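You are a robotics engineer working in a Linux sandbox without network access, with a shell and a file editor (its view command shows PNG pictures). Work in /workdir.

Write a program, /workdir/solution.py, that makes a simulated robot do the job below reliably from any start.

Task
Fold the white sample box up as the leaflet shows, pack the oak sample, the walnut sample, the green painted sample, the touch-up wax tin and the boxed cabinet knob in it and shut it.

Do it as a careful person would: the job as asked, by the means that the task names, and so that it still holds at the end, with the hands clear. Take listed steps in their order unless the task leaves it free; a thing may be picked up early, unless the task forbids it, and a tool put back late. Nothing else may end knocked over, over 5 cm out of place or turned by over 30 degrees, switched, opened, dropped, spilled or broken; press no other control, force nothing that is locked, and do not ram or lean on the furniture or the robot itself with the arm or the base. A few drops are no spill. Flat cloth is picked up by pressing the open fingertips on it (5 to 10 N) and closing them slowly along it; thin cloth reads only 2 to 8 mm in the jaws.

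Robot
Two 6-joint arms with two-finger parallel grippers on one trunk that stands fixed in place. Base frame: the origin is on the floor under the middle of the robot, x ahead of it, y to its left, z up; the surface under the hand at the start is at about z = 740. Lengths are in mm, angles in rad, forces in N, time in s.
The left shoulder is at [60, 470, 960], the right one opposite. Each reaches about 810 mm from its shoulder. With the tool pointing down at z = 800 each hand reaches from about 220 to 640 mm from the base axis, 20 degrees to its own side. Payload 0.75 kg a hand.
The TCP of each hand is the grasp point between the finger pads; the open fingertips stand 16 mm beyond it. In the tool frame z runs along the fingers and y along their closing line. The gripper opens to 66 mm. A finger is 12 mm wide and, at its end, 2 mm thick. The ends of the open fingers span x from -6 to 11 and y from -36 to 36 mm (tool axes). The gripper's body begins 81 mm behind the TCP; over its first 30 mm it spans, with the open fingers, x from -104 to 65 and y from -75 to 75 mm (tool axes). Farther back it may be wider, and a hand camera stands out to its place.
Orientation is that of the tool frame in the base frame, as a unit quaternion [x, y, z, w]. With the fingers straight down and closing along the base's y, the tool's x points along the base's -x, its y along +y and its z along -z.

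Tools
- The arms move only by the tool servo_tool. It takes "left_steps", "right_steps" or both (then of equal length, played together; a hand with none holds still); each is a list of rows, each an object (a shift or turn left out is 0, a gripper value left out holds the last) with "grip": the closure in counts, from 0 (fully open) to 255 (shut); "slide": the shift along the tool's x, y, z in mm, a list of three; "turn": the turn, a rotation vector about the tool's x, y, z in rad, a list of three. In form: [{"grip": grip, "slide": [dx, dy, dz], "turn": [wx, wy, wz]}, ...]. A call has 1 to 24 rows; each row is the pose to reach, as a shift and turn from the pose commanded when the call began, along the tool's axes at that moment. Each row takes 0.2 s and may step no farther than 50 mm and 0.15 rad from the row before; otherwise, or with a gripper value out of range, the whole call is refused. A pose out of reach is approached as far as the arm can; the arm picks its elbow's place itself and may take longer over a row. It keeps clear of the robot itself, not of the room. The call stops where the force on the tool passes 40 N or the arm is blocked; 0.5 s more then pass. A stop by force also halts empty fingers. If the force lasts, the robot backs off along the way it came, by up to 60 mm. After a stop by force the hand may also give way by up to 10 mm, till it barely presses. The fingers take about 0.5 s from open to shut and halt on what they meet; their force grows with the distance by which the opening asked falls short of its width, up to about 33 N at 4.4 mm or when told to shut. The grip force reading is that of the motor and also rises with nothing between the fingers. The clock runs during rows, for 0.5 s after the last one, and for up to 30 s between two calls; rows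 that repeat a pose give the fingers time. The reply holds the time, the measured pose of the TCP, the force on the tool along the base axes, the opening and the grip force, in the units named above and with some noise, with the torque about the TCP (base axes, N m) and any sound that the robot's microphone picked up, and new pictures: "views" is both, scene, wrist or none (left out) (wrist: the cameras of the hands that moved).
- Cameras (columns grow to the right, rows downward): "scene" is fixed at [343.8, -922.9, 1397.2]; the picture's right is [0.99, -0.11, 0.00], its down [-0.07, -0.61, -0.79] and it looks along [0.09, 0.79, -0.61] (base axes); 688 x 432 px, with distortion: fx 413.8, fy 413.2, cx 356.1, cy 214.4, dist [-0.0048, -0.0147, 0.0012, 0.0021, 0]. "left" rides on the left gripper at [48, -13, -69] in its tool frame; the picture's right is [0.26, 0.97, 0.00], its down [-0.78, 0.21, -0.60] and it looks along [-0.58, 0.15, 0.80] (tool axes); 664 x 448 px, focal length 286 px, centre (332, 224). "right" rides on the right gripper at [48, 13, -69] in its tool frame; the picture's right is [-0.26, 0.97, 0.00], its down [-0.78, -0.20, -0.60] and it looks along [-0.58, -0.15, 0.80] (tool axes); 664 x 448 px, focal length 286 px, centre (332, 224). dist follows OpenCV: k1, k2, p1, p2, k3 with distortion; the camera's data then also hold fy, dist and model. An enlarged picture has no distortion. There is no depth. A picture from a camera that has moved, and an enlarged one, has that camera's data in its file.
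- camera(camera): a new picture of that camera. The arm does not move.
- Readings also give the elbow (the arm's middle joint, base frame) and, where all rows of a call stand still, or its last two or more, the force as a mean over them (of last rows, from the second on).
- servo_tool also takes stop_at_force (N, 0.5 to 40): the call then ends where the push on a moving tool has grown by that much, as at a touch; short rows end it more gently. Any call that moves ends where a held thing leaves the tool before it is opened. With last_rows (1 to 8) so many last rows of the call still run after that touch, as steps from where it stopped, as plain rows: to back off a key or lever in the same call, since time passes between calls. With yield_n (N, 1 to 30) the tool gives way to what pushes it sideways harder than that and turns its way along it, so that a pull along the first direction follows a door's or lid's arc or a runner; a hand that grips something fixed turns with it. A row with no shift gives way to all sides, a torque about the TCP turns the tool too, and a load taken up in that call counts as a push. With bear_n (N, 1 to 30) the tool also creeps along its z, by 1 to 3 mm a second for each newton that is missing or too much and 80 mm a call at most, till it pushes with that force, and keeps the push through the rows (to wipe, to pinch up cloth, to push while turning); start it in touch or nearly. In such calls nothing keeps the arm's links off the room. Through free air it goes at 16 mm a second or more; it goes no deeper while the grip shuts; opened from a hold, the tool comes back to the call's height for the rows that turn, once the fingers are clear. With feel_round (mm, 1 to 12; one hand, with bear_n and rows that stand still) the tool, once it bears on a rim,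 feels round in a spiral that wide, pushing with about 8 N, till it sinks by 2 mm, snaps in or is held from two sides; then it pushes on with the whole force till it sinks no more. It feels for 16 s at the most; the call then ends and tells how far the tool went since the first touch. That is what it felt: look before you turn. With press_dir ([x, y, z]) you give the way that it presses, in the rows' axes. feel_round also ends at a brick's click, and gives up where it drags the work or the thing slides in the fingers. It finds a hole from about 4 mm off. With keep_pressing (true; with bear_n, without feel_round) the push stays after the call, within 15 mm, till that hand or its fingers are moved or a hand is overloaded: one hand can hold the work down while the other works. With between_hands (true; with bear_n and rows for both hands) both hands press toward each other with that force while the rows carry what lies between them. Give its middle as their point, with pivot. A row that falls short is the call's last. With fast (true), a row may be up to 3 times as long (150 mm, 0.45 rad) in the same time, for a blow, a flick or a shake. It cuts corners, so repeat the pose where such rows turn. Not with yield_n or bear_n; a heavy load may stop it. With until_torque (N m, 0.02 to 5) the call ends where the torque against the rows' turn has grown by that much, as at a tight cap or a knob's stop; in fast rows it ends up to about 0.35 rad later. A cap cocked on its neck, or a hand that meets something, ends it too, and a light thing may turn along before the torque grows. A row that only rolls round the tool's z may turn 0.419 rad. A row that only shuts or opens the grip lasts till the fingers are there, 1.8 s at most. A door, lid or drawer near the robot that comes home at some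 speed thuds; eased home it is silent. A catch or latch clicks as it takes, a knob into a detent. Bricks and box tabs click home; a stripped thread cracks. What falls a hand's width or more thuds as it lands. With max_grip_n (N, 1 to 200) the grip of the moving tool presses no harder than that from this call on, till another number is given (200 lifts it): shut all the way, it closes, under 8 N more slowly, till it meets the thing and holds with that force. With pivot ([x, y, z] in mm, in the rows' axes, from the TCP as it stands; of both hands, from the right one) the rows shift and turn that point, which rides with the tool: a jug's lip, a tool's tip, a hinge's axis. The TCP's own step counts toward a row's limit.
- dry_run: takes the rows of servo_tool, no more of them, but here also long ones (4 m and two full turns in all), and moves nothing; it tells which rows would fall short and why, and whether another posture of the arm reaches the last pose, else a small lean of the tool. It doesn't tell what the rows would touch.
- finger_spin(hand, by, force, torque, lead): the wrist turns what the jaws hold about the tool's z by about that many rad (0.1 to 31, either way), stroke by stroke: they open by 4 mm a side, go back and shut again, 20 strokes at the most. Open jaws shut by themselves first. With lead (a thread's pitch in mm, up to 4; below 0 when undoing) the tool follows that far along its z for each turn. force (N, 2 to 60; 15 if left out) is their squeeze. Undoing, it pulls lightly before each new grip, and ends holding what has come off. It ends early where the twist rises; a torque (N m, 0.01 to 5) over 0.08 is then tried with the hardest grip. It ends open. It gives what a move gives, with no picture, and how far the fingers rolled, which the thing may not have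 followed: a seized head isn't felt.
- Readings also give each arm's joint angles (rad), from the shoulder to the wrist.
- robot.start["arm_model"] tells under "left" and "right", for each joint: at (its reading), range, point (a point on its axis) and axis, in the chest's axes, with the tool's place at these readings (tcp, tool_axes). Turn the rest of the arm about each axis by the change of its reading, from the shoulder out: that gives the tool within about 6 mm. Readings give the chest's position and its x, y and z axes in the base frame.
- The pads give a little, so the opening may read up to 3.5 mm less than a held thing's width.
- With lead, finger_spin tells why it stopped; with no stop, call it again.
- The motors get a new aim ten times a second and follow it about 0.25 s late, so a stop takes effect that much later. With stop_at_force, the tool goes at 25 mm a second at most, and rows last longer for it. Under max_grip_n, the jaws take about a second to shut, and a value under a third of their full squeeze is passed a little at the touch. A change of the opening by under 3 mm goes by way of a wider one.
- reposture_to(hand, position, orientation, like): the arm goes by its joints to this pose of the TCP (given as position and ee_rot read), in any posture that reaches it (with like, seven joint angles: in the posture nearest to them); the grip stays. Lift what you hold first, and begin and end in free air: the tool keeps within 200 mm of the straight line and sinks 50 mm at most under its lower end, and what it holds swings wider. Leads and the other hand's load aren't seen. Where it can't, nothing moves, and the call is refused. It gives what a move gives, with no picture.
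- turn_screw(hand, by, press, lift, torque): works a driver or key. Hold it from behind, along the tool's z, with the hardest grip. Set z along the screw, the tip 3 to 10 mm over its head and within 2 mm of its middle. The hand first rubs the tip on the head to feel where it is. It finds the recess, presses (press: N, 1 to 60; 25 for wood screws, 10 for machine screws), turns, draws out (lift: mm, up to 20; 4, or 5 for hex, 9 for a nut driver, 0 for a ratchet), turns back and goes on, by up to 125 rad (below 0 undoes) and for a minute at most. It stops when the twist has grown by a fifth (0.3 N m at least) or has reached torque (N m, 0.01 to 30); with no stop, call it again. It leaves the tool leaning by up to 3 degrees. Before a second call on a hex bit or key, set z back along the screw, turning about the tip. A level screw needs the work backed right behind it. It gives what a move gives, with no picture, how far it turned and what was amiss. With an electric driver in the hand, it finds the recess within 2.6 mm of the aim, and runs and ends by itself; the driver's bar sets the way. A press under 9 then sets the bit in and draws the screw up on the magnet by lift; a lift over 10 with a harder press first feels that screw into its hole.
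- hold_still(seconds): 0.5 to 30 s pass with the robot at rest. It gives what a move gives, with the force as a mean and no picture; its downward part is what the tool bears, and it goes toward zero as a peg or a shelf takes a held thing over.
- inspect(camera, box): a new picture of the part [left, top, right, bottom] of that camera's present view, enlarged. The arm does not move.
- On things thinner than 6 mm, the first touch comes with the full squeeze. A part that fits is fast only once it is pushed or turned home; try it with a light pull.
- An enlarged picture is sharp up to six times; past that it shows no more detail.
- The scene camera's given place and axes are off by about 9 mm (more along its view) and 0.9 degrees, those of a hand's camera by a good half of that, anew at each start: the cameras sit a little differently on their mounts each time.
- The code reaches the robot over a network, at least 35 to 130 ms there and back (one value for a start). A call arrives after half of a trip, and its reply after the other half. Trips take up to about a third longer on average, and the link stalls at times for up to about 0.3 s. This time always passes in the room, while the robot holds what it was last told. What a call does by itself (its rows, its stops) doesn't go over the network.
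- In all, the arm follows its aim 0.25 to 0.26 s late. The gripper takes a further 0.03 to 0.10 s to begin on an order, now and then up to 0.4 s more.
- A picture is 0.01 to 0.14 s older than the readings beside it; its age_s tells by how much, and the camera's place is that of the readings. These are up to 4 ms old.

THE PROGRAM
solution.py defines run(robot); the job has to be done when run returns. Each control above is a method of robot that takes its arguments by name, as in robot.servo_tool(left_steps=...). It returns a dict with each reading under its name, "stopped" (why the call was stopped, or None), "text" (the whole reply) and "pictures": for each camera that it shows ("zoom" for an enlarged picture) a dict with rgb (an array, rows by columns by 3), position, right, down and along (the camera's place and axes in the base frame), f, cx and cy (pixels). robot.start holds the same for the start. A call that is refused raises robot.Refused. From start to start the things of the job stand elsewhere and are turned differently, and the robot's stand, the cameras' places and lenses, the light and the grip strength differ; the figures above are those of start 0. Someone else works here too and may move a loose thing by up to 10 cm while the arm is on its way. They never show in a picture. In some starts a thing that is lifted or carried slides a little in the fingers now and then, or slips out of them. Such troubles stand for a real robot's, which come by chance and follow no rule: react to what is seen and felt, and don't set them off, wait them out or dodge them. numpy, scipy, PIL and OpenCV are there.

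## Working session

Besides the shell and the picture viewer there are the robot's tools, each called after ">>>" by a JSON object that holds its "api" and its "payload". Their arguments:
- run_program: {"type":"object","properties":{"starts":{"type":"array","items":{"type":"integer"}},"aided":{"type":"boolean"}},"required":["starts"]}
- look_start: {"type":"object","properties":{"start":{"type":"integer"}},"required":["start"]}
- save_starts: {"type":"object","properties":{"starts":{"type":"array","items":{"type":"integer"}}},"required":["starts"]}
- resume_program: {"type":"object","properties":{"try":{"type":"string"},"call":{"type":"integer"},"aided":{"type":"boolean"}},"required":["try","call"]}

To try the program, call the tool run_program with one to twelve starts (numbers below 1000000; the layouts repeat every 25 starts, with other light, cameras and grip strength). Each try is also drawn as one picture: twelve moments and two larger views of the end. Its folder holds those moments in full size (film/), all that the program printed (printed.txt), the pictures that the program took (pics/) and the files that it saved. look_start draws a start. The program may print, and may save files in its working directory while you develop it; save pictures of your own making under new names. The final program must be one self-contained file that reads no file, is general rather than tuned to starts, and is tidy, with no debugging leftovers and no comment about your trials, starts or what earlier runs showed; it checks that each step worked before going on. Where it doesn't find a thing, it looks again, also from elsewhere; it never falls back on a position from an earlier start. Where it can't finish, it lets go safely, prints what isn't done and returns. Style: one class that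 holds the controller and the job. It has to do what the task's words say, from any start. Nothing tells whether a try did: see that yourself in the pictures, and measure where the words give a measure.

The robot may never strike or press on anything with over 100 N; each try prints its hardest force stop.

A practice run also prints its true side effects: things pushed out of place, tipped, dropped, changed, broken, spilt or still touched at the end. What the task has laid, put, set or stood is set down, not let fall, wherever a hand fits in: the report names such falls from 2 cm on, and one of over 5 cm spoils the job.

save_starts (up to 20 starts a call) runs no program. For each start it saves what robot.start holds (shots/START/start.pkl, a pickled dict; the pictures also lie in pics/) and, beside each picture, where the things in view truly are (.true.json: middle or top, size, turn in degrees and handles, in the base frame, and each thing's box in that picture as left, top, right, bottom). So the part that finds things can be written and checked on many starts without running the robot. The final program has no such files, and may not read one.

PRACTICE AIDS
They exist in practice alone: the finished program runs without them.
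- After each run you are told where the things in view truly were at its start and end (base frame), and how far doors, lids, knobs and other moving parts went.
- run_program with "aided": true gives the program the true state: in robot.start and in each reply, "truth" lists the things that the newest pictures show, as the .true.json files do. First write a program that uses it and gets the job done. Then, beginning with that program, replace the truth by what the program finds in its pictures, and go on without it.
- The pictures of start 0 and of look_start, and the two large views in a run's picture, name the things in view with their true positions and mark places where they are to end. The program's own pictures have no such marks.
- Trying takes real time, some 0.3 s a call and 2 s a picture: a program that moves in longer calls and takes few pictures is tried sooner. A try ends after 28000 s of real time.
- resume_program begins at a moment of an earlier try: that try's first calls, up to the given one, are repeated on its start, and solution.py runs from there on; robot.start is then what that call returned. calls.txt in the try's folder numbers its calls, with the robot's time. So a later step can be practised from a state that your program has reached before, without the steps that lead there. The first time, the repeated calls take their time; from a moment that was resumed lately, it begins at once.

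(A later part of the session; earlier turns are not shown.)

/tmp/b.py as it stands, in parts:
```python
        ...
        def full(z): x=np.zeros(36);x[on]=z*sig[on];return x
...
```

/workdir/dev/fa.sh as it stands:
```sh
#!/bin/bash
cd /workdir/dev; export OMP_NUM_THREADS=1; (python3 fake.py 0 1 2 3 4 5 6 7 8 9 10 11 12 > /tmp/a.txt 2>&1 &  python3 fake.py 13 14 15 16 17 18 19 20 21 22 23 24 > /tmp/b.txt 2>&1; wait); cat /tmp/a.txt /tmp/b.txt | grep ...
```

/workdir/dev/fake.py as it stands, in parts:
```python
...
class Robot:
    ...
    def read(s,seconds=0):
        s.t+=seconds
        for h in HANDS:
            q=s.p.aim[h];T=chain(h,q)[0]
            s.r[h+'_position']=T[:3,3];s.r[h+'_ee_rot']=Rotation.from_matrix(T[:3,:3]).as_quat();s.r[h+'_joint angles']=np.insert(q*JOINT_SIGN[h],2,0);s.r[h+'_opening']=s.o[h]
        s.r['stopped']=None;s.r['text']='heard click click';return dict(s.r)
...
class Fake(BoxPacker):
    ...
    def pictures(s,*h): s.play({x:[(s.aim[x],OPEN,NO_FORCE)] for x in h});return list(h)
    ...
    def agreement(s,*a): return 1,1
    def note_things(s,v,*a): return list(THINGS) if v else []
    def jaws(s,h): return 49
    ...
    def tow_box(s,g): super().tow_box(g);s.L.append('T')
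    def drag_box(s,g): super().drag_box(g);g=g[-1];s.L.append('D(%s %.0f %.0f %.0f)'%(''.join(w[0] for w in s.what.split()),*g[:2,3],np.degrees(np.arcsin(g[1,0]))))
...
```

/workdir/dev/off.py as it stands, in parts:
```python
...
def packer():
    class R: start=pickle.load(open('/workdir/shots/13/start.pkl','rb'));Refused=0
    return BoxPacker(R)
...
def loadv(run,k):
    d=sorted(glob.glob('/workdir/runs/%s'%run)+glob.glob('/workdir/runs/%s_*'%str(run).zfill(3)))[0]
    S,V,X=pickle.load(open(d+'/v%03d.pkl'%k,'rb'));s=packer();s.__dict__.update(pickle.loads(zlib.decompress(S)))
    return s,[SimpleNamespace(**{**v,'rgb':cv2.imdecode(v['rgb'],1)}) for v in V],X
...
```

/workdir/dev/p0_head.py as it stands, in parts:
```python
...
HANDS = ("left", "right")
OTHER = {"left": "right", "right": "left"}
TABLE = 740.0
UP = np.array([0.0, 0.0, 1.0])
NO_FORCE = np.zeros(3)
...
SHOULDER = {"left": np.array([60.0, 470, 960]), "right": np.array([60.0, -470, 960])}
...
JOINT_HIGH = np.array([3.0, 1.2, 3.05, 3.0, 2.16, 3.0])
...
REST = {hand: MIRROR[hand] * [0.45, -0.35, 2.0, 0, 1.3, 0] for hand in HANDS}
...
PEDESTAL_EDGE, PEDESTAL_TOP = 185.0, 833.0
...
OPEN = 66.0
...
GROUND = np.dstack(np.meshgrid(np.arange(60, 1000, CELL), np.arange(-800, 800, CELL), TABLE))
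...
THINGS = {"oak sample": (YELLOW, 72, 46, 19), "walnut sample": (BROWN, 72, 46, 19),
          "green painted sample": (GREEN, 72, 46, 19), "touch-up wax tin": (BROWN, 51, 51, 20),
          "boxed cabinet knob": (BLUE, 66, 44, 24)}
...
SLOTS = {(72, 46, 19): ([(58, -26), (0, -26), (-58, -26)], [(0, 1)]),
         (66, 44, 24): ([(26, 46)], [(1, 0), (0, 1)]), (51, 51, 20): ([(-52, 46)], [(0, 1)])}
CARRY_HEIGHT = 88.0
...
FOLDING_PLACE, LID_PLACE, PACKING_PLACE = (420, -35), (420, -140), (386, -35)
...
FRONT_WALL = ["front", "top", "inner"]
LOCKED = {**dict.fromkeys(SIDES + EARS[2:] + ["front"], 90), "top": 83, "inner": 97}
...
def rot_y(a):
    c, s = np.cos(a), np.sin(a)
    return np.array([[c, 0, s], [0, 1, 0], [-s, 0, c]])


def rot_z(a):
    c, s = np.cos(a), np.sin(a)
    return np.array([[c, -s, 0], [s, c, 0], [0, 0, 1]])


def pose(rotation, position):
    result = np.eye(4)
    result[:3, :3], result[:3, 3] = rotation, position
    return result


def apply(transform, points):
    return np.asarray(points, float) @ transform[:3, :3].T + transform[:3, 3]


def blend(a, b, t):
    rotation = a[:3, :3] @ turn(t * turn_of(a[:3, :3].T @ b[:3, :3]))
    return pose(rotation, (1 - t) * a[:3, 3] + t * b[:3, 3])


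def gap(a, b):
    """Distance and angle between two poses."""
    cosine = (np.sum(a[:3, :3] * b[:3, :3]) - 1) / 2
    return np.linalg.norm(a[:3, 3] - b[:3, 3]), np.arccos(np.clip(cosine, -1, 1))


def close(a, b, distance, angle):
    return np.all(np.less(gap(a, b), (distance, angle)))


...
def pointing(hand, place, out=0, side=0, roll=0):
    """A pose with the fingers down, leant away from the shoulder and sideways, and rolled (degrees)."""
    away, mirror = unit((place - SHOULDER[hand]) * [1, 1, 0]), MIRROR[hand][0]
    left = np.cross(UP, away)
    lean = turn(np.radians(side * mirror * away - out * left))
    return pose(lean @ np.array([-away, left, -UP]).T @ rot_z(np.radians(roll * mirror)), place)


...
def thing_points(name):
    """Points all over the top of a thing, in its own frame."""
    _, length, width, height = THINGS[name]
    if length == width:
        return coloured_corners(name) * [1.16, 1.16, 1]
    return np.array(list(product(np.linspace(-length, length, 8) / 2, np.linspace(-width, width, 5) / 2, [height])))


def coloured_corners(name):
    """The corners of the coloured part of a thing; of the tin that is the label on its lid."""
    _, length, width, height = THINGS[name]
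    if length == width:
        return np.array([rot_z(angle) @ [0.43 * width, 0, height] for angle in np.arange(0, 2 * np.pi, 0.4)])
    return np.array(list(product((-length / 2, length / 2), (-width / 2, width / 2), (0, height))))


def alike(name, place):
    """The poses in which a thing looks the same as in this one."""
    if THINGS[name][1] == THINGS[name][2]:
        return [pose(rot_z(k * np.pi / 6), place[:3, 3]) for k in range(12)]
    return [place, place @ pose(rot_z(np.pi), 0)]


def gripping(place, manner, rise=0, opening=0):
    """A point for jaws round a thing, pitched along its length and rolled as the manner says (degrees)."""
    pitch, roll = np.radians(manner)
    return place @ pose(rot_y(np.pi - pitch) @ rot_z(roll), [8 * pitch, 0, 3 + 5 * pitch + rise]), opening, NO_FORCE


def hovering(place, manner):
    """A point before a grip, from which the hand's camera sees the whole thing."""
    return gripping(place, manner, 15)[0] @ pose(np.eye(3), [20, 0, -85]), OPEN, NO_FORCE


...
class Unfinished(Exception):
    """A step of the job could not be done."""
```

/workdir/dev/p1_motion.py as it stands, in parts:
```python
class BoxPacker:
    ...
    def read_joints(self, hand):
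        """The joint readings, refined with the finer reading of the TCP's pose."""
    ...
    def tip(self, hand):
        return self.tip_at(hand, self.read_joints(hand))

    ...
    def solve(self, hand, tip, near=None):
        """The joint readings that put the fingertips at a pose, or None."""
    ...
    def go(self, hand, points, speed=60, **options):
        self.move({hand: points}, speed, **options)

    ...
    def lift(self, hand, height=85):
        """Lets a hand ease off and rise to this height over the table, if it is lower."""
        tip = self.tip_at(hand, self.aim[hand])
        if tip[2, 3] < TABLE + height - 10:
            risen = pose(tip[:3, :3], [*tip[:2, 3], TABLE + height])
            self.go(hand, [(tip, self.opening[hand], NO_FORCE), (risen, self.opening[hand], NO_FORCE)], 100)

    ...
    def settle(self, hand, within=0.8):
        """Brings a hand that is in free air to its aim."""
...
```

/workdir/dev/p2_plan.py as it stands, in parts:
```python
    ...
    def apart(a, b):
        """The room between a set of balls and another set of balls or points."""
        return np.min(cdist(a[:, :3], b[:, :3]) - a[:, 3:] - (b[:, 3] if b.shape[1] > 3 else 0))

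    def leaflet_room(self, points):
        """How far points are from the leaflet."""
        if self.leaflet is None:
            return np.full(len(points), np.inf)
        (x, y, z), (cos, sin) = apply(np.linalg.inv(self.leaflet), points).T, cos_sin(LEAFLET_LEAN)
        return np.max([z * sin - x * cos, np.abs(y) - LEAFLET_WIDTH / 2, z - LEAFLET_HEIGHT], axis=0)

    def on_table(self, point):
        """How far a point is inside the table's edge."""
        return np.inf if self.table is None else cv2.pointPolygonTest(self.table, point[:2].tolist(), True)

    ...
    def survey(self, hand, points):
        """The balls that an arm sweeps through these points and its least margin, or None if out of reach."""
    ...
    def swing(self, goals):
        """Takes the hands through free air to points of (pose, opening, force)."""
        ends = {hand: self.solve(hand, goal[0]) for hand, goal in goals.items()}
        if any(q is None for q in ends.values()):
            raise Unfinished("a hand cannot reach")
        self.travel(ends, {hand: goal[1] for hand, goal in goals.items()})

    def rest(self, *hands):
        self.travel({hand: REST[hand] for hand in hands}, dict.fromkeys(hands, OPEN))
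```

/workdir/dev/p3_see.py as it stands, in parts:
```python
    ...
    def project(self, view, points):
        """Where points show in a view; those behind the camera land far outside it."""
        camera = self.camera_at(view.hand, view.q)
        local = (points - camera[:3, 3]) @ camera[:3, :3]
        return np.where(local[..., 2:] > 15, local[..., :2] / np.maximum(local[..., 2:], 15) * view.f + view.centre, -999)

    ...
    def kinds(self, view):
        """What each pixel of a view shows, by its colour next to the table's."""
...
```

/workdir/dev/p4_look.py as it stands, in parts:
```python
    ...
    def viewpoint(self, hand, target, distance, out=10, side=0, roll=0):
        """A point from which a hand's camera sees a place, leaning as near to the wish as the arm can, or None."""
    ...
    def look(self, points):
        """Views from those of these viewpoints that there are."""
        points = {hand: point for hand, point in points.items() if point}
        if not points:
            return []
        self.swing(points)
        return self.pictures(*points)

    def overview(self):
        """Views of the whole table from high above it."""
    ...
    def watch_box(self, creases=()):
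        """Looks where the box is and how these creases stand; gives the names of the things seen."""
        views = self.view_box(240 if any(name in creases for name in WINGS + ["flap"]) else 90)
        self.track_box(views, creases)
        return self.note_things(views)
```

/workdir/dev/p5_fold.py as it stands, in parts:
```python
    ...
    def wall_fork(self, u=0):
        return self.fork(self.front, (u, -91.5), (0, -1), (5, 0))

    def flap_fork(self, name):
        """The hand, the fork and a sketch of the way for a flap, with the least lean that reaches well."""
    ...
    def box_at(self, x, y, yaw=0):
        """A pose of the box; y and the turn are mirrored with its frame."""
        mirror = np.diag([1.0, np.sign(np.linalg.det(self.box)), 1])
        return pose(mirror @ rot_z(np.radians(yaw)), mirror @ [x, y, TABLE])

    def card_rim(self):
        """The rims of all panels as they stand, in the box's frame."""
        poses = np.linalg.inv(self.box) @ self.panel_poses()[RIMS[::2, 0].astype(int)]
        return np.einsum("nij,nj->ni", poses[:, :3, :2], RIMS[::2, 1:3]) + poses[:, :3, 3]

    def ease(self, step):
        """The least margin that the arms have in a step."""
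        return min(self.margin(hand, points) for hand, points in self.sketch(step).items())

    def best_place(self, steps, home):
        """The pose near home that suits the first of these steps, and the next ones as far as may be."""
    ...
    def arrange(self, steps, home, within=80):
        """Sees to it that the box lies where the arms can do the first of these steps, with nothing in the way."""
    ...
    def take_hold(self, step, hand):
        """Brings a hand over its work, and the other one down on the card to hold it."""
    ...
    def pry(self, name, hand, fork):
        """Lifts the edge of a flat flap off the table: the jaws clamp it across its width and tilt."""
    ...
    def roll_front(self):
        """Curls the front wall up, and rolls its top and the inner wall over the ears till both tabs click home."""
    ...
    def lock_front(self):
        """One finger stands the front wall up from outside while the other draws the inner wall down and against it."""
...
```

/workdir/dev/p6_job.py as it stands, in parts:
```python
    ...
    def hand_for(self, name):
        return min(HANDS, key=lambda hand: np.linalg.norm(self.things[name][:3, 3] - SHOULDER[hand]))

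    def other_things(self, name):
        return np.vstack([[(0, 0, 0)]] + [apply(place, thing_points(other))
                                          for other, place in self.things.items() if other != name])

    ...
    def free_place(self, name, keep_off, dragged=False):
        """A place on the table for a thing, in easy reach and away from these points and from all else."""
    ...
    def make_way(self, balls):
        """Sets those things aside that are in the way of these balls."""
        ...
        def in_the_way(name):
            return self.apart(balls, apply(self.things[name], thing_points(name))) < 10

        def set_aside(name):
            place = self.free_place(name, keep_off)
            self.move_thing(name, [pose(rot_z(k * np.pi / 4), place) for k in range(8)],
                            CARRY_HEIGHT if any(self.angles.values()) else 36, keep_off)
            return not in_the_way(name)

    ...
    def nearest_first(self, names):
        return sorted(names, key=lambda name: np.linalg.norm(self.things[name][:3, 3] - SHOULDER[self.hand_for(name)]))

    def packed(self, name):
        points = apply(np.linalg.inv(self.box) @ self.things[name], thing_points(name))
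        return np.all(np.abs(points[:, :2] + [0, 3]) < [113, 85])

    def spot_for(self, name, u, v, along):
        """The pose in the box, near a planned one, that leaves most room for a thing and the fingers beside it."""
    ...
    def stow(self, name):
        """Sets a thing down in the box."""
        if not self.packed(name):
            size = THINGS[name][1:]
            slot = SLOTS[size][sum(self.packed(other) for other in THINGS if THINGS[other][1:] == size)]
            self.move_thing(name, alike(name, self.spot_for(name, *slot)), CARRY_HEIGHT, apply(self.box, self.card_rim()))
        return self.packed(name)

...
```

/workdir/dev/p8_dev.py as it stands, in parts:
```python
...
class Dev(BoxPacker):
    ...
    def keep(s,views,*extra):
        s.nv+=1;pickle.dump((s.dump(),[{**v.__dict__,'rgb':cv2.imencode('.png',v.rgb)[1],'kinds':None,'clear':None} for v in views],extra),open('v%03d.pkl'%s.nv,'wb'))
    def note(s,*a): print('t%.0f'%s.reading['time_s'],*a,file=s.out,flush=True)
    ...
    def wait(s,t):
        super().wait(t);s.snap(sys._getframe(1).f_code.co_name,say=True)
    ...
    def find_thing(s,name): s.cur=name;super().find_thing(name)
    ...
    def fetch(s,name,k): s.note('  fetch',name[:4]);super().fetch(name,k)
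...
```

```bash
cd /workdir/dev; cat > ed.py <<'E'
import glob
def _find(f,a):
    for p in glob.glob('/workdir/dev/p%s*.py'%f)+sorted(glob.glob('/workdir/dev/p[0-6]*.py')):
        s=open(p).read()
        if a in s: return p,s
    print('NOT FOUND',f,a[:80]);return None,None
def sub(f,a,b,n=1):
    p,s=_find(f,a)
    if p: open(p,'w').write(s.replace(a,b) if n==0 else s.replace(a,b,n))
def cut(f,a,b,new=''):
    p,s=_find(f,a)
    if p:
        i=s.index(a);j=s.find(b,i+1) if b else len(s)
        if j<0: print('END NOT FOUND',f,b[:80])
        else: open(p,'w').write(s[:i]+new+s[j:])
E
cat > e.sh <<'E'
#!/bin/bash
cd /workdir/dev; (echo "exec(open('ed.py').read())"; cat) > /tmp/last_edit.py; python3 /tmp/last_edit.py
E
chmod +x e.sh; ./e.sh <<'E'
sub(0,"self.clicks, self.locked, self.lid_up = 0, False, False","self.clicks, self.locked, self.swinging, self.stowed = 0, False, set(), []")
sub(0,"if name in FRONT_WALL + [\"flap\"]:","if name in (\"inner\", \"flap\"):")
cut(3,'''        shots = self.reading["pictures"]''','''    @staticmethod
    def colours''','''        return [self.last_view(hand) for hand in hands]

    def last_view(self, hand):
        shot, other = self.reading["pictures"][hand], OTHER[hand]
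        return SimpleNamespace(hand=hand, q=self.read_joints(hand), rgb=shot["rgb"], f=shot["f"], kinds=None,
                               centre=np.array([shot["cx"], shot["cy"]]) - 0.5,
                               other=(other, self.read_joints(other), self.opening[other]))

''')
sub(4,"neither on these creases nor on a lid that swings free","neither on these creases nor on one that swings free")
sub(4,'and not (name == "back" and self.lid_up):','and name not in self.swinging:')
sub(4,'''def note_things(self, views):
        """Notes the things that these views show well, and gives their names."""
        noted = []
        for name in THINGS:''','''def note_things(self, views, names=THINGS, least=0.76):
        """Notes the things that these views show well, and gives their names."""
        noted = []
        for name in names:''')
sub(4,"if quality > 0.76:","if quality > least:")
sub(5,"[wall(-10, 70), wall(2, 20, 0, 10),","[wall(-40, 58, -10, 34), wall(90, 122), wall(2, 20, 0, 10),")
cut(5,"        for attempt in range(5):\n            if (self.ease","        swept = [self.survey",'''        rim, overshoot = self.card_rim(), 1.15
        for attempt in range(6):
            if (self.ease(steps[0]) > 3 and close(self.box, self.box_at(*home), within, within / 450)
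                    and self.leaflet_room(apply(self.box, rim)).min() > 15):
                break
            start, goal = self.box, self.best_place(steps, home)
            if close(start, goal, 5 + 2 * attempt, 0.025):
                break
            low = rim[rim[:, 2] < 30] * [1, 1, 0] + 20 * UP
            swept = np.vstack([apply(blend(start, goal, t), low) for t in np.linspace(0.3, 1.1, 7)])
            self.make_way(np.c_[swept, np.full(len(swept), 5)])
            if self.locked:
                self.tow_box(goal)
            else:
                self.drag_box([blend(self.box, goal, t) for t in np.linspace(0, overshoot, 8)])
            self.box = goal
            self.watch_box()
            wanted, moved = (apply(box, rim) - apply(start, rim) for box in (goal, self.box))
            overshoot = np.clip(overshoot / max(0.1, np.sum(moved * wanted) / np.sum(wanted ** 2)), 1, 2.2)
''')
cut(5,"    def roll_front","    def lock_front",'''    def roll_front(self):
        """Stands the front wall up, and rolls its top and the inner wall over the ears till both tabs click home."""
        hand, fork, _ = self.flap_fork("inner")
        self.take_hold("inner", hand)
        self.angles.update(dict.fromkeys(FRONT_WALL, 0.0))
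        found, shown = self.agreement(self.pictures(hand), ["inner"], 8)
        if "front" not in self.swinging or found > 0.6 * shown:
            self.pry("inner", hand, fork)
        self.swinging.add("front")
        self.angles.update(front=50, top=30, inner=20)
        self.curl_front()
        self.lock_front()
        if self.clicks >= 2:
            self.angles.update(LOCKED)
            self.locked = True
            self.swinging.clear()
        self.watch_box()
        return self.locked

    def curl_front(self):
        """One finger lifts the front wall by its free edge and bends the inner wall over, then goes back outside."""
        hand, wall = self.front, self.wall_fork(-15)
        self.go(hand, [wall(123, 10, -4)], 90)
        self.go(hand, [wall(120, 0, -4), wall(118, 0, -4, down=3), wall(114, 0, -4, 60, 2, 3)]
                + [wall(out, z, -4, 60, 2) for out, z in ((114, 0), (113, 8), (111, 16), (105, 30), (93, 48))], 40)
        self.go(hand, [wall(72, 68, -4, 60, 1), wall(45, 84, -4, 50, 1), wall(15, 94, -4, 40, 1), wall(-12, 94, -4, 34, 2),
                       wall(-30, 82, -8, 34, 2, 1), wall(-38, 68, -10, 34, 1, 2), wall(-38, 57, -10, 34, 0, 3)], 50)
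        self.wait(2)
        self.go(hand, [wall(-34, 78, -10, 34), wall(-15, 108, -10, 34), wall(20, 122, -10, 34), wall(110, 118, -10, 34),
                       wall(125, 70, -35, 40), wall(105, 36, -55, 48)], 100)

''')
sub(5,"        self.clicks = 0\n","")
cut(6,"    def find_thing","    def make_way",'''    def find_thing(self, name):
        """Looks for a thing where it should be, from several sides, and then all over the table."""
        views = []
        if name in self.things:
            near, target = self.hand_for(name), self.things[name][:3, 3]
            for hand, *manner in ((near, 150, 5), (near, 210, 15, 15, 40), (OTHER[near], 170, 15), (near, 210, 15, -15, -40)):
                views += self.look({hand: self.viewpoint(hand, target, *manner)})
                if name in self.note_things(views[-1:]):
                    return
        if not self.note_things(views, [name], 0.6) and not self.note_things(views + self.overview(), [name], 0.45):
            raise Unfinished(f"the {name} is not in sight")

    def place_worth(self, name, places, keep_off):
        """How well places on the table suit a thing: near it, in easy reach, and away from these points and all else."""
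        others = np.vstack([self.other_things(name), apply(self.box, self.card_rim())])
        reach = np.linalg.norm((places - SHOULDER[self.hand_for(name)])[:, :2], axis=1)
        rooms = [2 * (cdist(places[:, :2], others[:, :2]).min(axis=1) - 62), self.leaflet_room(places) - 90,
                 cdist(places[:, :2], keep_off[:, :2]).min(axis=1) - 60, [2 * (self.on_table(p) - 55) for p in places],
                 places[:, 0] - PEDESTAL_EDGE - 100, 135 - np.abs(reach - 400)]
        return np.minimum(np.min(rooms, axis=0), 10) - 0.03 * np.linalg.norm(places - self.things[name][:3, 3], axis=1)

    def free_poses(self, name, keep_off):
        """Poses for a thing at the place on the table that suits it best."""
        places = GROUND[::3, ::3].reshape(-1, 3)
        place = places[np.argmax(self.place_worth(name, places, keep_off))]
        return [pose(rot_z(k * np.pi / 4), place) for k in range(8)]

    def rake(self, name, keep_off):
        """Draws a thing that the jaws cannot take to a free place, with both fingertips behind it."""
        hand, start, obstacles, options = self.hand_for(name), self.things[name], self.obstacles(name), []
        for heading in map(rot_z, np.radians(range(0, 360, 15))):
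            lengths, way = np.arange(40, 220, 20), -heading[:, 0]
            worths = self.place_worth(name, start[:3, 3] + np.outer(lengths, way), keep_off)
            length, behind = lengths[np.argmax(worths)], np.max(thing_points(name) @ start[:3, :3].T @ -way)
            for manner in product(range(0, 61, 10), (0, 180)):
                points = [gripping(pose(heading, start[:3, 3] + (along - behind) * way), manner, z, 30) for along, z in (
                    (-15, 55), (-15, 2), (length / 2, 2), (length - 8, 2), (length - 14, 55))]
                found = self.survey(hand, points)
                if found:
                    worth = min(found[1], 2 * self.apart(found[0], obstacles), 10) + worths.max() / 4 - sum(manner) / 100
                    options.append((worth, length * way, points))
        if not options:
            raise Unfinished(f"the {name} is out of reach")
        _, shift, points = max(options, key=lambda option: option[0])
        self.swing({hand: points[0]})
        self.go(hand, points[1:], 70)
        self.things[name] = pose(start[:3, :3], start[:3, 3] + shift)

    def plan_carry(self, name, goals, rise):
        """A grip that suits both ends, the thing's pose for that grip and the best of these goals; or None."""
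        hand, obstacles, width, options = self.hand_for(name), self.obstacles(name), THINGS[name][2], []

        def rated(places, manner, opening):
            for place in places:
                balls, margin = self.survey(hand, [gripping(place, manner, z, opening) for z in (0, rise)]) or (None, 0)
                if margin > 0 and self.apart(balls[:8:4] + [0, 0, 12, 0], obstacles) > -4:
                    yield min(margin, 3 * self.apart(balls, obstacles) + 15, 15), place

        for manner in product((0, 10, 20, 30, 38), (0, 180)):
            ends = product(rated(alike(name, self.things[name]), manner, width + 14), rated(goals, manner, width + 6))
            options += [(a + b - manner[0] / 6 - manner[1] / 90 - 2 * gap(start, goal)[1], manner, start, goal)
                        for (a, start), (b, goal) in ends if b > 0 and (a > 0 or self.in_box(name))]
        for _, manner, start, goal in sorted(options, key=lambda option: -option[0]):
            way = [gripping(blend(start, goal, t), manner, rise) for t in np.linspace(0, 1, 9)]
            if self.margin(hand, [hovering(start, manner)] + way) > 0:
                return manner, start, goal
        return None

    def held_patch(self, name, hand, place):
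        """The pixels of the last picture that show a thing in the jaws, at about this pose."""
        view = self.last_view(hand)
        outline = cv2.convexHull(np.int32(self.project(view, apply(place, coloured_corners(name) * [1.2, 1.2, 1]))))
        return cv2.fillConvexPoly(np.zeros_like(self.kinds(view)), outline, 1) & (view.kinds == THINGS[name][0])

    def pick_up(self, name, hand, start, manner, rise):
        """Grips a thing and lifts it; tells whether it still sits in the jaws as it was gripped."""
        width = THINGS[name][2]
        self.go(hand, [gripping(start, manner, 28, width + 14)], 100)
        self.settle(hand, 1.5)
        self.go(hand, [gripping(start, manner, 0, width + 14)] + [gripping(start, manner)] * 5, max_grip_n=25, views="wrist")
        if abs(self.jaws(hand) - width) > 7:
            return False
        gripped = self.held_patch(name, hand, start)
        self.go(hand, [gripping(start, manner, rise)], 100, views="wrist")
        lifted = self.held_patch(name, hand, start @ pose(np.eye(3), rise * UP))
        return np.sum(gripped & lifted) >= 0.7 * np.sum(gripped | lifted)

    def carry(self, name, plan, rise):
        """Picks a thing up and sets it down as planned, and tells whether it did.
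        A thing that has gone from its place is left, and one that slides in the jaws is put back."""
        hand, (manner, expected, goal) = self.hand_for(name), plan
        self.swing({hand: hovering(expected, manner)})
        if name not in self.note_things(self.pictures(hand)):
            self.find_thing(name)
            self.swing({hand: hovering(expected, manner)})
        place = min(alike(name, self.things[name]), key=lambda place: gap(place, expected)[1])
        if not close(place, expected, 15, 0.2):
            return False
        try:
            if self.pick_up(name, hand, place, manner, rise):
                self.go(hand, [gripping(blend(place, goal, t), manner, rise) for t in (0.5, 1, 1)], 200)
                place = goal
                self.go(hand, [gripping(goal, manner, 28)], 100)
                self.settle(hand, 1.5)
        except Unfinished as trouble:
            if "left the tool" in str(trouble):
                self.things[name] = pose(place[:3, :3], [*self.tip(hand)[:2, 3], TABLE])
                raise
            self.lift(hand, rise)
            self.go(hand, [gripping(place, manner, rise)], 100)
        self.things[name] = place
        self.go(hand, [gripping(place, manner, -0.5)])
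        held = self.jaws(hand) > 10
        opening = min(OPEN, max(THINGS[name][2], self.jaws(hand)) + 6)
        self.go(hand, [gripping(place, manner, z, opening) for z in (0, 0, 0, 28)])
        self.lift(hand)
        self.find_thing(name)
        return held and place is goal

    def move_thing(self, name, choices, rise, keep_off):
        """Carries a thing to a pose out of the first of these lists that it can reach, or else rakes it nearer."""
        other = OTHER[self.hand_for(name)]
        if np.abs(self.aim[other] - REST[other]).max() > 0.1:
            self.rest(other)
        for goals in choices:
            plan = self.plan_carry(name, goals, rise)
            if plan:
                return self.carry(name, plan, rise)
        if self.in_box(name):
            return True
        self.rake(name, keep_off)
        self.find_thing(name)
        return False

''')
sub(6,'''            place = self.free_place(name, keep_off)
            self.move_thing(name, [pose(rot_z(k * np.pi / 4), place) for k in range(8)],
                            CARRY_HEIGHT if any(self.angles.values()) else 36, keep_off)
''','''            self.find_thing(name)
            rise = CARRY_HEIGHT if any(self.angles.values()) else 40
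            self.move_thing(name, [self.free_poses(name, keep_off)], rise, keep_off)
''')
sub(6,"            if in_the_way(name):\n                self.attempt(f\"setting the {name} aside\", lambda: set_aside(name), 5)","            if name not in self.stowed and in_the_way(name):\n                self.attempt(f\"setting the {name} aside\", partial(set_aside, name), 7)")
sub(6,"def packed(self, name):","def in_box(self, name):")
sub(6,"return np.all(np.abs(points[:, :2] + [0, 3]) < [113, 85])","return self.locked and np.all(np.abs(points[:, :2] + [0, 2]) < [116, 88])")
cut(6,"    def stow","    # ------------------------------------------------------------------ shutting",'''    def stow(self, name):
        """Sets a thing down in the box, by way of a handier place on the table if need be."""
        self.find_thing(name)
        (places, ways), rim = SLOTS[THINGS[name][1:]], apply(self.box, self.card_rim())
        taken = apply(np.linalg.inv(self.box), self.other_things(name))[:, :2]
        place = max(places, key=lambda place: min(25, cdist([place], taken).min()))
        choices = [alike(name, self.spot_for(name, *place, way)) for way in ways] + [self.free_poses(name, rim)]
        return self.move_thing(name, choices, CARRY_HEIGHT, rim) and self.in_box(name)

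    def pack(self):
        """Packs all things, and then counts them in the box."""
        for name in THINGS:
            if name not in self.things:
                self.find_thing(name)
        over_lid = sum(self.hand_for(name) == self.back for name in THINGS) > 2
        if not self.stowed:
            self.arrange(["lid"], (PACKING_PLACE[0], PACKING_PLACE[1] + 30 * over_lid), 15)
        for name in self.nearest_first(THINGS):
            if name not in self.stowed:
                self.attempt(f"packing the {name}", partial(self.stow, name), 8)
                self.stowed.append(name)
        for name in sorted(THINGS.keys() - self.watch_box()):
            self.find_thing(name)
        self.stowed = list(filter(self.in_box, THINGS))
        return len(self.stowed) == len(THINGS)

''')
sub(6,'self.angles["back"], self.lid_up = 25, True','self.angles["back"] = 25\n        self.swinging.add("back")')
sub(6,'if not self.lid_up:','if "back" not in self.swinging:')
sub(6,'FRONT_WALL if name == "inner" else [name])','[] if name == "inner" else [name])')
sub(8,"def note_things(s,views):","def note_things(s,views,*a):")
sub(8,"r=super().note_things(views);","r=super().note_things(views,*a);")
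sub(8,";super().carry(name,plan,rise)",";return super().carry(name,plan,rise)")
sub(8,"    def fetch(s,name,k): s.note('  fetch',name[:4]);super().fetch(name,k)","""    def rake(s,name,k): s.note('  rake',name[:4]);super().rake(name,k)
    def held_patch(s,name,hand,place):
        p=super().held_patch(name,hand,place);s.keep([s.last_view(hand)],name,place);t=s.robot.fresh.get(name,{})
        if place[2,3]>TABLE+20: s.note('  v%d held'%s.nv,name[:4],'iou %.2f'%((p&Dev.P).sum()/max(1,(p|Dev.P).sum())),p.sum(),'jaws',Dev.J,s.jaws(hand),'tilt',t.get('tilt'),'dz %.0f'%(t.get('centre',[0,0,0])[2]-s.tip(hand)[2,3]))
        Dev.P,Dev.J=p,s.jaws(hand);return p""")
sub(8,"            if 'heard' in","""            F=[np.linalg.norm(s.reading[h+'_ft_force']) for h in HANDS]
            if max(F)>31: s.note('  force',np.array(F),sys._getframe(3).f_code.co_name,sys._getframe(4).f_code.co_name)
            if 'heard' in""")
E
./fa.sh 200 2>&1 | tail -32
```

```text
0 sim 644 cpu 18 park-box0 park-tou10 D D T T tou0 wal0 gre0 box10 oak30 
1 sim 641 cpu 16 D park-wal0 D T T T tou0 oak0 box10 wal0 gre0 
Stopped, as packing the things did not work: packing the green painted sample did not work: the green painted sample is out of reach. Not done: packing the things, shutting the lid.
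2 sim 838 cpu 21 D D T T T park-tou0 tou0 wal0 box10 oak10 !!green painted : the green painted sample is out of reach !!green painted : the green painted sample is out of reach !!green painted : the g
3 sim 623 cpu 14 park-box0 D D T T oak0 wal0 box10 tou0 gre20 
4 sim 665 cpu 16 park-oak0 D D D T T T tou0 oak10 box20 gre30 wal30 
5 sim 680 cpu 13 park-oak20 D park-box0 D T T park-oak0 oak30 tou10 wal10 box20f gre0 
6 sim 675 cpu 14 D park-gre0 D park-oak0 T T T wal0 tou0 gre0 oak0 rake-box box10 room/boxed cabinet /rake:-61
7 sim 622 cpu 13 park-wal0 D T T wal0 tou0 gre0 oak30 rake-box box10 
Stopped, as packing the things did not work: packing the green painted sample did not work: the green painted sample is out of reach. Not done: packing the things, shutting the lid.
8 sim 862 cpu 24 park-box0 park-tou10 D D T T wal0 box10 oak0 tou0 !!green painted : the green painted sample is out of reach !!green painted : the green painted sample is out of reach !!green painted
9 sim 685 cpu 16 park-box0 D park-oak0 D T T T oak0 box10 wal0 tou0 rake-gre gre0 room/green painted /rake:-44
Stopped, as packing the things did not work: packing the walnut sample did not work: the walnut sample is out of reach. Not done: packing the things, shutting the lid.
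10 sim 854 cpu 23 D park-oak0 park-gre0 D T T T oak0 tou0 gre0 box10 !!walnut sample: the walnut sample is out of reach !!walnut sample: the walnut sample is out of reach !!walnut sample: the walnut s
11 sim 623 cpu 15 park-tou0 D D T T tou0 oak0 wal0 box10 gre0 
12 sim 597 cpu 11 D T T oak0 wal0 box10 gre0 rake-tou tou0 room/touch-up wax t/rake:-27
13 sim 682 cpu 20 D park-oak0 park-gre0 D T T park-box0 oak0 box10 tou0 gre0 rake-wal wal0 
14 sim 641 cpu 16 park-box0 D D T T T oak0 tou0 wal0 gre0 box10 
Stopped, as packing the things did not work: packing the boxed cabinet knob did not work: the boxed cabinet knob is out of reach. Not done: packing the things, shutting the lid.
15 sim 797 cpu 21 D D T T gre0 oak0 wal0 tou20 !!boxed cabinet : the boxed cabinet knob is out of reach !!boxed cabinet : the boxed cabinet knob is out of reach !!boxed cabinet : the boxed cabinet kno
16 sim 626 cpu 14 D D park-wal0 T T tou0 wal0 gre0 oak0 box10 
17 sim 640 cpu 17 park-tou0 park-wal0 D D T T wal0 tou0 oak0 gre20 box10 
18 sim 615 cpu 14 park-box0 D D T T wal10 box10 oak0 tou20 gre30 
19 sim 674 cpu 14 park-box0 D D T T T park-box0 oak0 box10 wal0 tou0 gre0 
20 sim 700 cpu 17 park-oak0 park-box0 park-wal0 D D T T T oak0 tou0 box10 wal0 rake-gre gre0 
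21 sim 619 cpu 16 park-tou0 D D T T gre10 tou0 oak0 box20 wal20 
Stopped, as packing the things did not work: packing the green painted sample did not work: the green painted sample is out of reach. Not done: packing the things, shutting the lid.
22 sim 878 cpu 27 park-tou0 park-box0 D D T T T park-tou0 tou0 wal0 box10 oak0 !!green painted : the green painted sample is out of reach !!green painted : the green painted sample is out of reach !!g
23 sim 635 cpu 14 park-tou0 D D T T oak0 tou0 box10 wal20 park-gre38 gre0 
24 sim 618 cpu 14 park-box0 D D T T oak0 box10 gre0 tou0 wal10 
```

```bash
cat > /tmp/t2.py <<'E'
exec(open('/workdir/dev/off.py').read())
for n in range(25):
    for k,t in IT[n].items():
        c=np.array(t['centre']);h=min(HANDS,key=lambda h:np.linalg.norm(c-SHOULDER[h]));d=(c-SHOULDER[h])[:2]
        if np.linalg.norm(d)>610 or np.linalg.norm(d)<270: print(n,k[:4],c[:2],'%.0f'%np.linalg.norm(d),'off radial %.0f'%((t['yaw']-np.degrees(np.arctan2(d[1],d[0]))+90)%180-90))
E
python3 /tmp/t2.py | paste - - | expand -t 50
```

```text
0 oak  [ 684. -341.] 637 off radial 17            1 touc [320. 424.] 264 off radial 70
2 gree [ 712. -221.] 698 off radial -25           3 oak  [ 265. -481.] 205 off radial 75
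4 waln [ 664. -222.] 653 off radial -38           4 gree [ 664. -306.] 626 off radial -40
5 oak  [ 627. -210.] 624 off radial -12           6 boxe [678. 232.] 662 off radial 13
7 boxe [716. 480.] 656 off radial -55             8 gree [ 765. -301.] 725 off radial -28
9 oak  [ 278. -311.] 270 off radial -17           9 gree [ 675. -216.] 665 off radial 69
10 waln [ 694. -153.] 709 off radial -62          12 touc [694. 240.] 674 off radial 32
13 waln [ 674. -273.] 645 off radial -43          14 oak  [ 288. -404.] 237 off radial -1
15 boxe [707. 219.] 694 off radial 27             16 touc [279. 353.] 248 off radial -19
18 gree [ 673. -285.] 640 off radial 4            20 gree [ 656. -285.] 624 off radial -62
21 waln [ 660. -325.] 617 off radial 15           22 gree [ 739. -219.] 724 off radial -9
23 gree [ 722. -419.] 664 off radial 38           
```

```bash
cd /workdir/dev; ./e.sh <<'E'
cut(0,"def gripping","def hovering",'''def manners(name):
    """The ways to grip a thing: pitch along its length and roll (degrees), and how far short of its middle."""
    short = (THINGS[name][1] - THINGS[name][2]) * 0.7
    pitches = [(pitch, 0) for pitch in (0, 10, 20, 30, 38, 45)] + [(pitch, short) for pitch in (38, 45, 50)]
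    return [(pitch, roll, shift) for pitch, shift in pitches for roll in (0, 180)]


def gripping(place, manner, rise=0, opening=0):
    """A point for jaws round a thing."""
    pitch, roll = np.radians(manner[:2])
    tip = [8 * pitch - manner[2], 0, 3 + 5 * pitch + rise]
    return place @ pose(rot_y(np.pi - pitch) @ rot_z(roll), tip), opening, NO_FORCE


''')
sub(6,"for manner in product((0, 10, 20, 30, 38), (0, 180)):","for manner in manners(name):")
sub(6,"a + b - manner[0] / 6 - manner[1] / 90 - 2","a + b - np.dot(manner, (0.17, 0.01, 0.5)) - 2")
cut(6,"        for heading in map(rot_z","        if not options:",'''        half = np.array(THINGS[name][1:3]) / 2
        for heading, length in product(map(rot_z, np.radians(range(0, 360, 15))), (50, 100, 170)):
            way = -heading[:, 0]
            behind = np.min((half + 11) / (np.abs(way @ start[:3, :2]) + 1e-6))
            worth = self.place_worth(name, (start[:3, 3] + length * way)[None], keep_off)[0] / 8
            for manner in product((0, 15, 30, 40, 45, 50, 55), (0, 180), [0]):
                points = [gripping(pose(heading, start[:3, 3] + (along - behind) * way), manner, z, 8)
                          for along, z in ((0, 50), (0, 2), (length, 2), (length - 5, 50))]
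                found = self.survey(hand, points)
                if found:
                    room = min(found[1], 2 * self.apart(found[0], obstacles), 10)
                    options.append((room + worth - sum(manner) / 100, length * way, points))
''')
sub(6,"with both fingertips behind it","with the fingertips behind it")
E
export OMP_NUM_THREADS=1; (python3 fake.py 2 6 7 8 9 > /tmp/a.txt 2>&1 &  python3 fake.py 10 12 13 15 20 22 > /tmp/b.txt 2>&1; wait); cat /tmp/a.txt /tmp/b.txt | grep -v "^The box is" | sed 's/D([^)]*)/D/g' | cut -c1-200
```

```text
Stopped, as packing the things did not work: packing the green painted sample did not work: the green painted sample is out of reach. Not done: packing the things, shutting the lid.
2 sim 838 cpu 24 D D T T T park-tou0 tou0 wal0 box10 oak10 !!green painted : the green painted sample is out of reach !!green painted : the green painted sample is out of reach !!green painted : the g
6 sim 674 cpu 17 D park-gre0 D park-oak0 T T T wal0 tou0 gre0 oak0 rake-box box10 room/boxed cabinet /rake:-43
7 sim 631 cpu 12 park-wal0 D T T wal0 tou0 gre0 oak30 park-box45 box10 
Stopped, as packing the things did not work: packing the green painted sample did not work: the green painted sample is out of reach. Not done: packing the things, shutting the lid.
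8 sim 862 cpu 27 park-box0 park-tou10 D D T T wal0 box10 oak0 tou0 !!green painted : the green painted sample is out of reach !!green painted : the green painted sample is out of reach !!green painted
9 sim 686 cpu 16 park-box0 D park-oak0 D T T T oak0 box10 wal0 tou0 rake-gre gre0 room/green painted /rake:-34
Stopped, as packing the things did not work: packing the walnut sample did not work: the walnut sample is out of reach. Not done: packing the things, shutting the lid.
10 sim 854 cpu 24 D park-oak0 park-gre0 D T T T oak0 tou0 gre0 box10 !!walnut sample: the walnut sample is out of reach !!walnut sample: the walnut sample is out of reach !!walnut sample: the walnut s
12 sim 595 cpu 11 D T T oak0 wal0 box10 gre0 rake-tou tou0 room/touch-up wax t/rake:-26
13 sim 681 cpu 16 D park-oak0 park-gre0 D T T park-box0 oak0 box10 tou0 gre0 rake-wal wal0 
Stopped, as packing the things did not work: packing the boxed cabinet knob did not work: the boxed cabinet knob is out of reach. Not done: packing the things, shutting the lid.
15 sim 797 cpu 28 D D T T gre0 oak0 wal0 tou20 !!boxed cabinet : the boxed cabinet knob is out of reach !!boxed cabinet : the boxed cabinet knob is out of reach !!boxed cabinet : the boxed cabinet kno
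20 sim 700 cpu 15 park-oak0 park-box0 park-wal0 D D T T T oak0 tou0 box10 wal0 rake-gre gre0 
Stopped, as packing the things did not work: packing the green painted sample did not work: the green painted sample is out of reach. Not done: packing the things, shutting the lid.
22 sim 878 cpu 23 park-tou0 park-box0 D D T T T park-tou0 tou0 wal0 box10 oak0 !!green painted : the green painted sample is out of reach !!green painted : the green painted sample is out of reach !!g
```

```bash
cat > /tmp/t2.py <<'E'
exec(open('/workdir/dev/off.py').read())
s=packer();m=s.robot.start['arm_model']['right'];print([j['range'] for j in m['joints']] if 'joints' in m else m)
for hi in(1.2,1.25):
  JOINT_HIGH[1]=hi
  for z in(5,20):
    print(hi,z,[(p,max([d for d in range(500,800,2) if s.solve('right',pointing('right',np.array([60+d,-470,TABLE+z]),p)) is not None],default=0)) for p in(0,10,20,30,38,45,50,55,60)])
E
python3 /tmp/t2.py | cut -c1-400
```

```text
{'at': [0.89762, 0.25587, 0.0, 1.46608, 0.00087, 1.44286, 0.89239], 'range': [[-3.05433, 3.05433], [-1.81514, 1.22173], [0.0, 0.0], [0.03491, 3.10669], [-3.05433, 3.05433], [-1.8326, 2.19911], [-3.05433, 3.05433]], 'point': [[60.0, -470.0, -48.1], [60.0, -470.0, 0.0], [60.0, -470.0, 0.0], [143.2, -365.6, 275.2], [266.5, -211.0, 245.0], [328.1, -133.7, 230.0], [326.6, -135.6, 125.3]], 'axis': [[0.0
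1.2 5 [(0, 594), (10, 630), (20, 664), (30, 694), (38, 716), (45, 728), (50, 736), (55, 740), (60, 0)]
1.2 20 [(0, 596), (10, 632), (20, 668), (30, 698), (38, 720), (45, 734), (50, 742), (55, 748), (60, 750)]
1.25 5 [(0, 598), (10, 634), (20, 670), (30, 702), (38, 722), (45, 736), (50, 744), (55, 750), (60, 752)]
1.25 20 [(0, 600), (10, 636), (20, 672), (30, 704), (38, 726), (45, 742), (50, 750), (55, 756), (60, 760)]
```

```bash
cd /workdir/dev; ./e.sh <<'E'
cut(6,"        half = np.array(THINGS[name][1:3]) / 2\n        for heading","        if not options:",'''        outline = apply(start, thing_points(name))[:, :2]
        for angle, length, aside in product(range(0, 360, 20), (60, 130), (0, -22, 22)):
            way, across, _ = rot_z(np.radians(angle)).T
            line = start[:3, 3] + aside * across - np.outer(range(70), way)
            behind = line[np.argmax(cdist(line[:, :2], outline).min(axis=1) > 13)]
            worth = self.place_worth(name, (start[:3, 3] + length * way)[None], keep_off)[0] / 8 - abs(aside) / 3
            for lean, roll in product((0, 15, 30, 40, 47, 54), (0, -90, 90)):
                points = [(pointing(hand, behind + along * way + z * UP, lean - along / 12, 0, roll), 4, NO_FORCE)
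                          for along, z in ((0, 55), (0, 9), (length + 8, 9), (length, 55))]
                found = self.survey(hand, points)
                if found:
                    room = min(found[1], 2 * self.apart(found[0], obstacles), 10)
                    options.append((room + worth - (lean + abs(roll)) / 100, length * way, points))
''')
sub(0,"[3.0, 1.2, 3.05","[3.0, 1.215, 3.05")
sub(2,"100 * (q[2] - 0.75)","100 * (q[2] - straightest)")
sub(2,"def survey(self, hand, points):","def survey(self, hand, points, straightest=0.75):")
sub(2,"""    def margin(self, hand, points):
        found = self.survey(hand, points)""","""    def margin(self, hand, points, straightest=0.75):
        found = self.survey(hand, points, straightest)""")
sub(6,"found = self.survey(hand, points)\n","found = self.survey(hand, points, 0.5)\n")
sub(6,"for z in (0, rise)]) or (None, 0)","for z in (0, rise)], 0.5) or (None, 0)")
sub(6,"[hovering(start, manner)] + way) > 0","[hovering(start, manner)] + way, 0.5) > 0")
E
cat > /tmp/t2.py <<'E'
exec(open('/workdir/dev/off.py').read())
def test(s,n):
    rim=apply(s.box,s.card_rim());t=time.time()
    for g in(alike(n,s.spot_for(n,*SLOTS[THINGS[n][1:]][0][0],SLOTS[THINGS[n][1:]][1][0])),s.free_poses(n,rim)):
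        p=s.plan_carry(n,g,CARRY_HEIGHT)
        if p: print(p[0],p[2][:2,3],'q2 %.2f'%s.solve(s.hand_for(n),gripping(p[1],p[0])[0])[2]);return
    s.swing=lambda g:0;s.go=lambda h,P,v:print('rake',P[0][0][:2,3]-s.things[n][:2,3],P[1][0][:2,3]-P[0][0][:2,3],'lean %.0f margin %.0f'%(np.degrees(np.arccos(-P[0][0][2,2])),s.margin(h,P,.5)),'%.1fs'%(time.time()-t))
    try: s.rake(n,rim)
    except Unfinished as e: print(e)
for L in range(25):
  for n,t in IT[L].items():
    s,V,X=loadv('073_start2',59);s.things={k:pose(rot_z(np.radians(t['yaw'])),[*t['centre'][:2],TABLE]) for k,t in IT[L].items()}
    if np.linalg.norm((s.things[n][:3,3]-SHOULDER[s.hand_for(n)])[:2])<620: continue
    s.errors={h:np.zeros(18) for h in HANDS}
    if L in(0,2,4,5,10): o=loadv('073_start%d'%L,5)[0];s.leaflet,s.table,s.errors=o.leaflet,o.table,o.errors
    else: s.leaflet=s.table=None
    print(L,n[:4],end=' ');test(s,n)
E
python3 /tmp/t2.py | cut -c1-200
```

```text
0 oak  (20, 0, 0) [462.59 -62.34] q2 0.86
2 gree rake [20.   34.64] [ -69.   -119.51] lean 47 margin 0 2.9s
4 waln (30, 0, 0) [462.59 -62.34] q2 0.83
4 gree (20, 0, 0) [462.59 -62.34] q2 0.85
5 oak  (20, 0, 0) [462.59 -62.34] q2 1.00
6 boxe (30, 0, 0) [429.81   5.29] q2 0.94
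7 boxe (38, 0, 15.399999999999999) [576. 484.] q2 0.68
8 gree rake [-3.05 38.71] [ -69.   -119.51] lean 47 margin 3 2.1s
9 gree rake [36.  0.] [-138.    0.] lean 40 margin 10 3.5s
10 waln rake [ 6.95 39.39] [ -23.96 -135.9 ] lean 47 margin 1 2.1s
12 touc (30, 0, 0) [351.77   8.39] q2 0.83
13 waln (30, 0, 0) [462.59 -62.34] q2 0.84
15 boxe (45, 0, 0) [429.81   5.29] q2 0.86
18 gree (20, 0, 0) [462.59 -62.34] q2 0.87
20 gree (30, 0, 0) [462.59 -62.34] q2 0.73
22 gree (45, 0, 0) [ 552. -296.] q2 0.73
23 gree (30, 0, 0) [462.59 -62.34] q2 0.69
```

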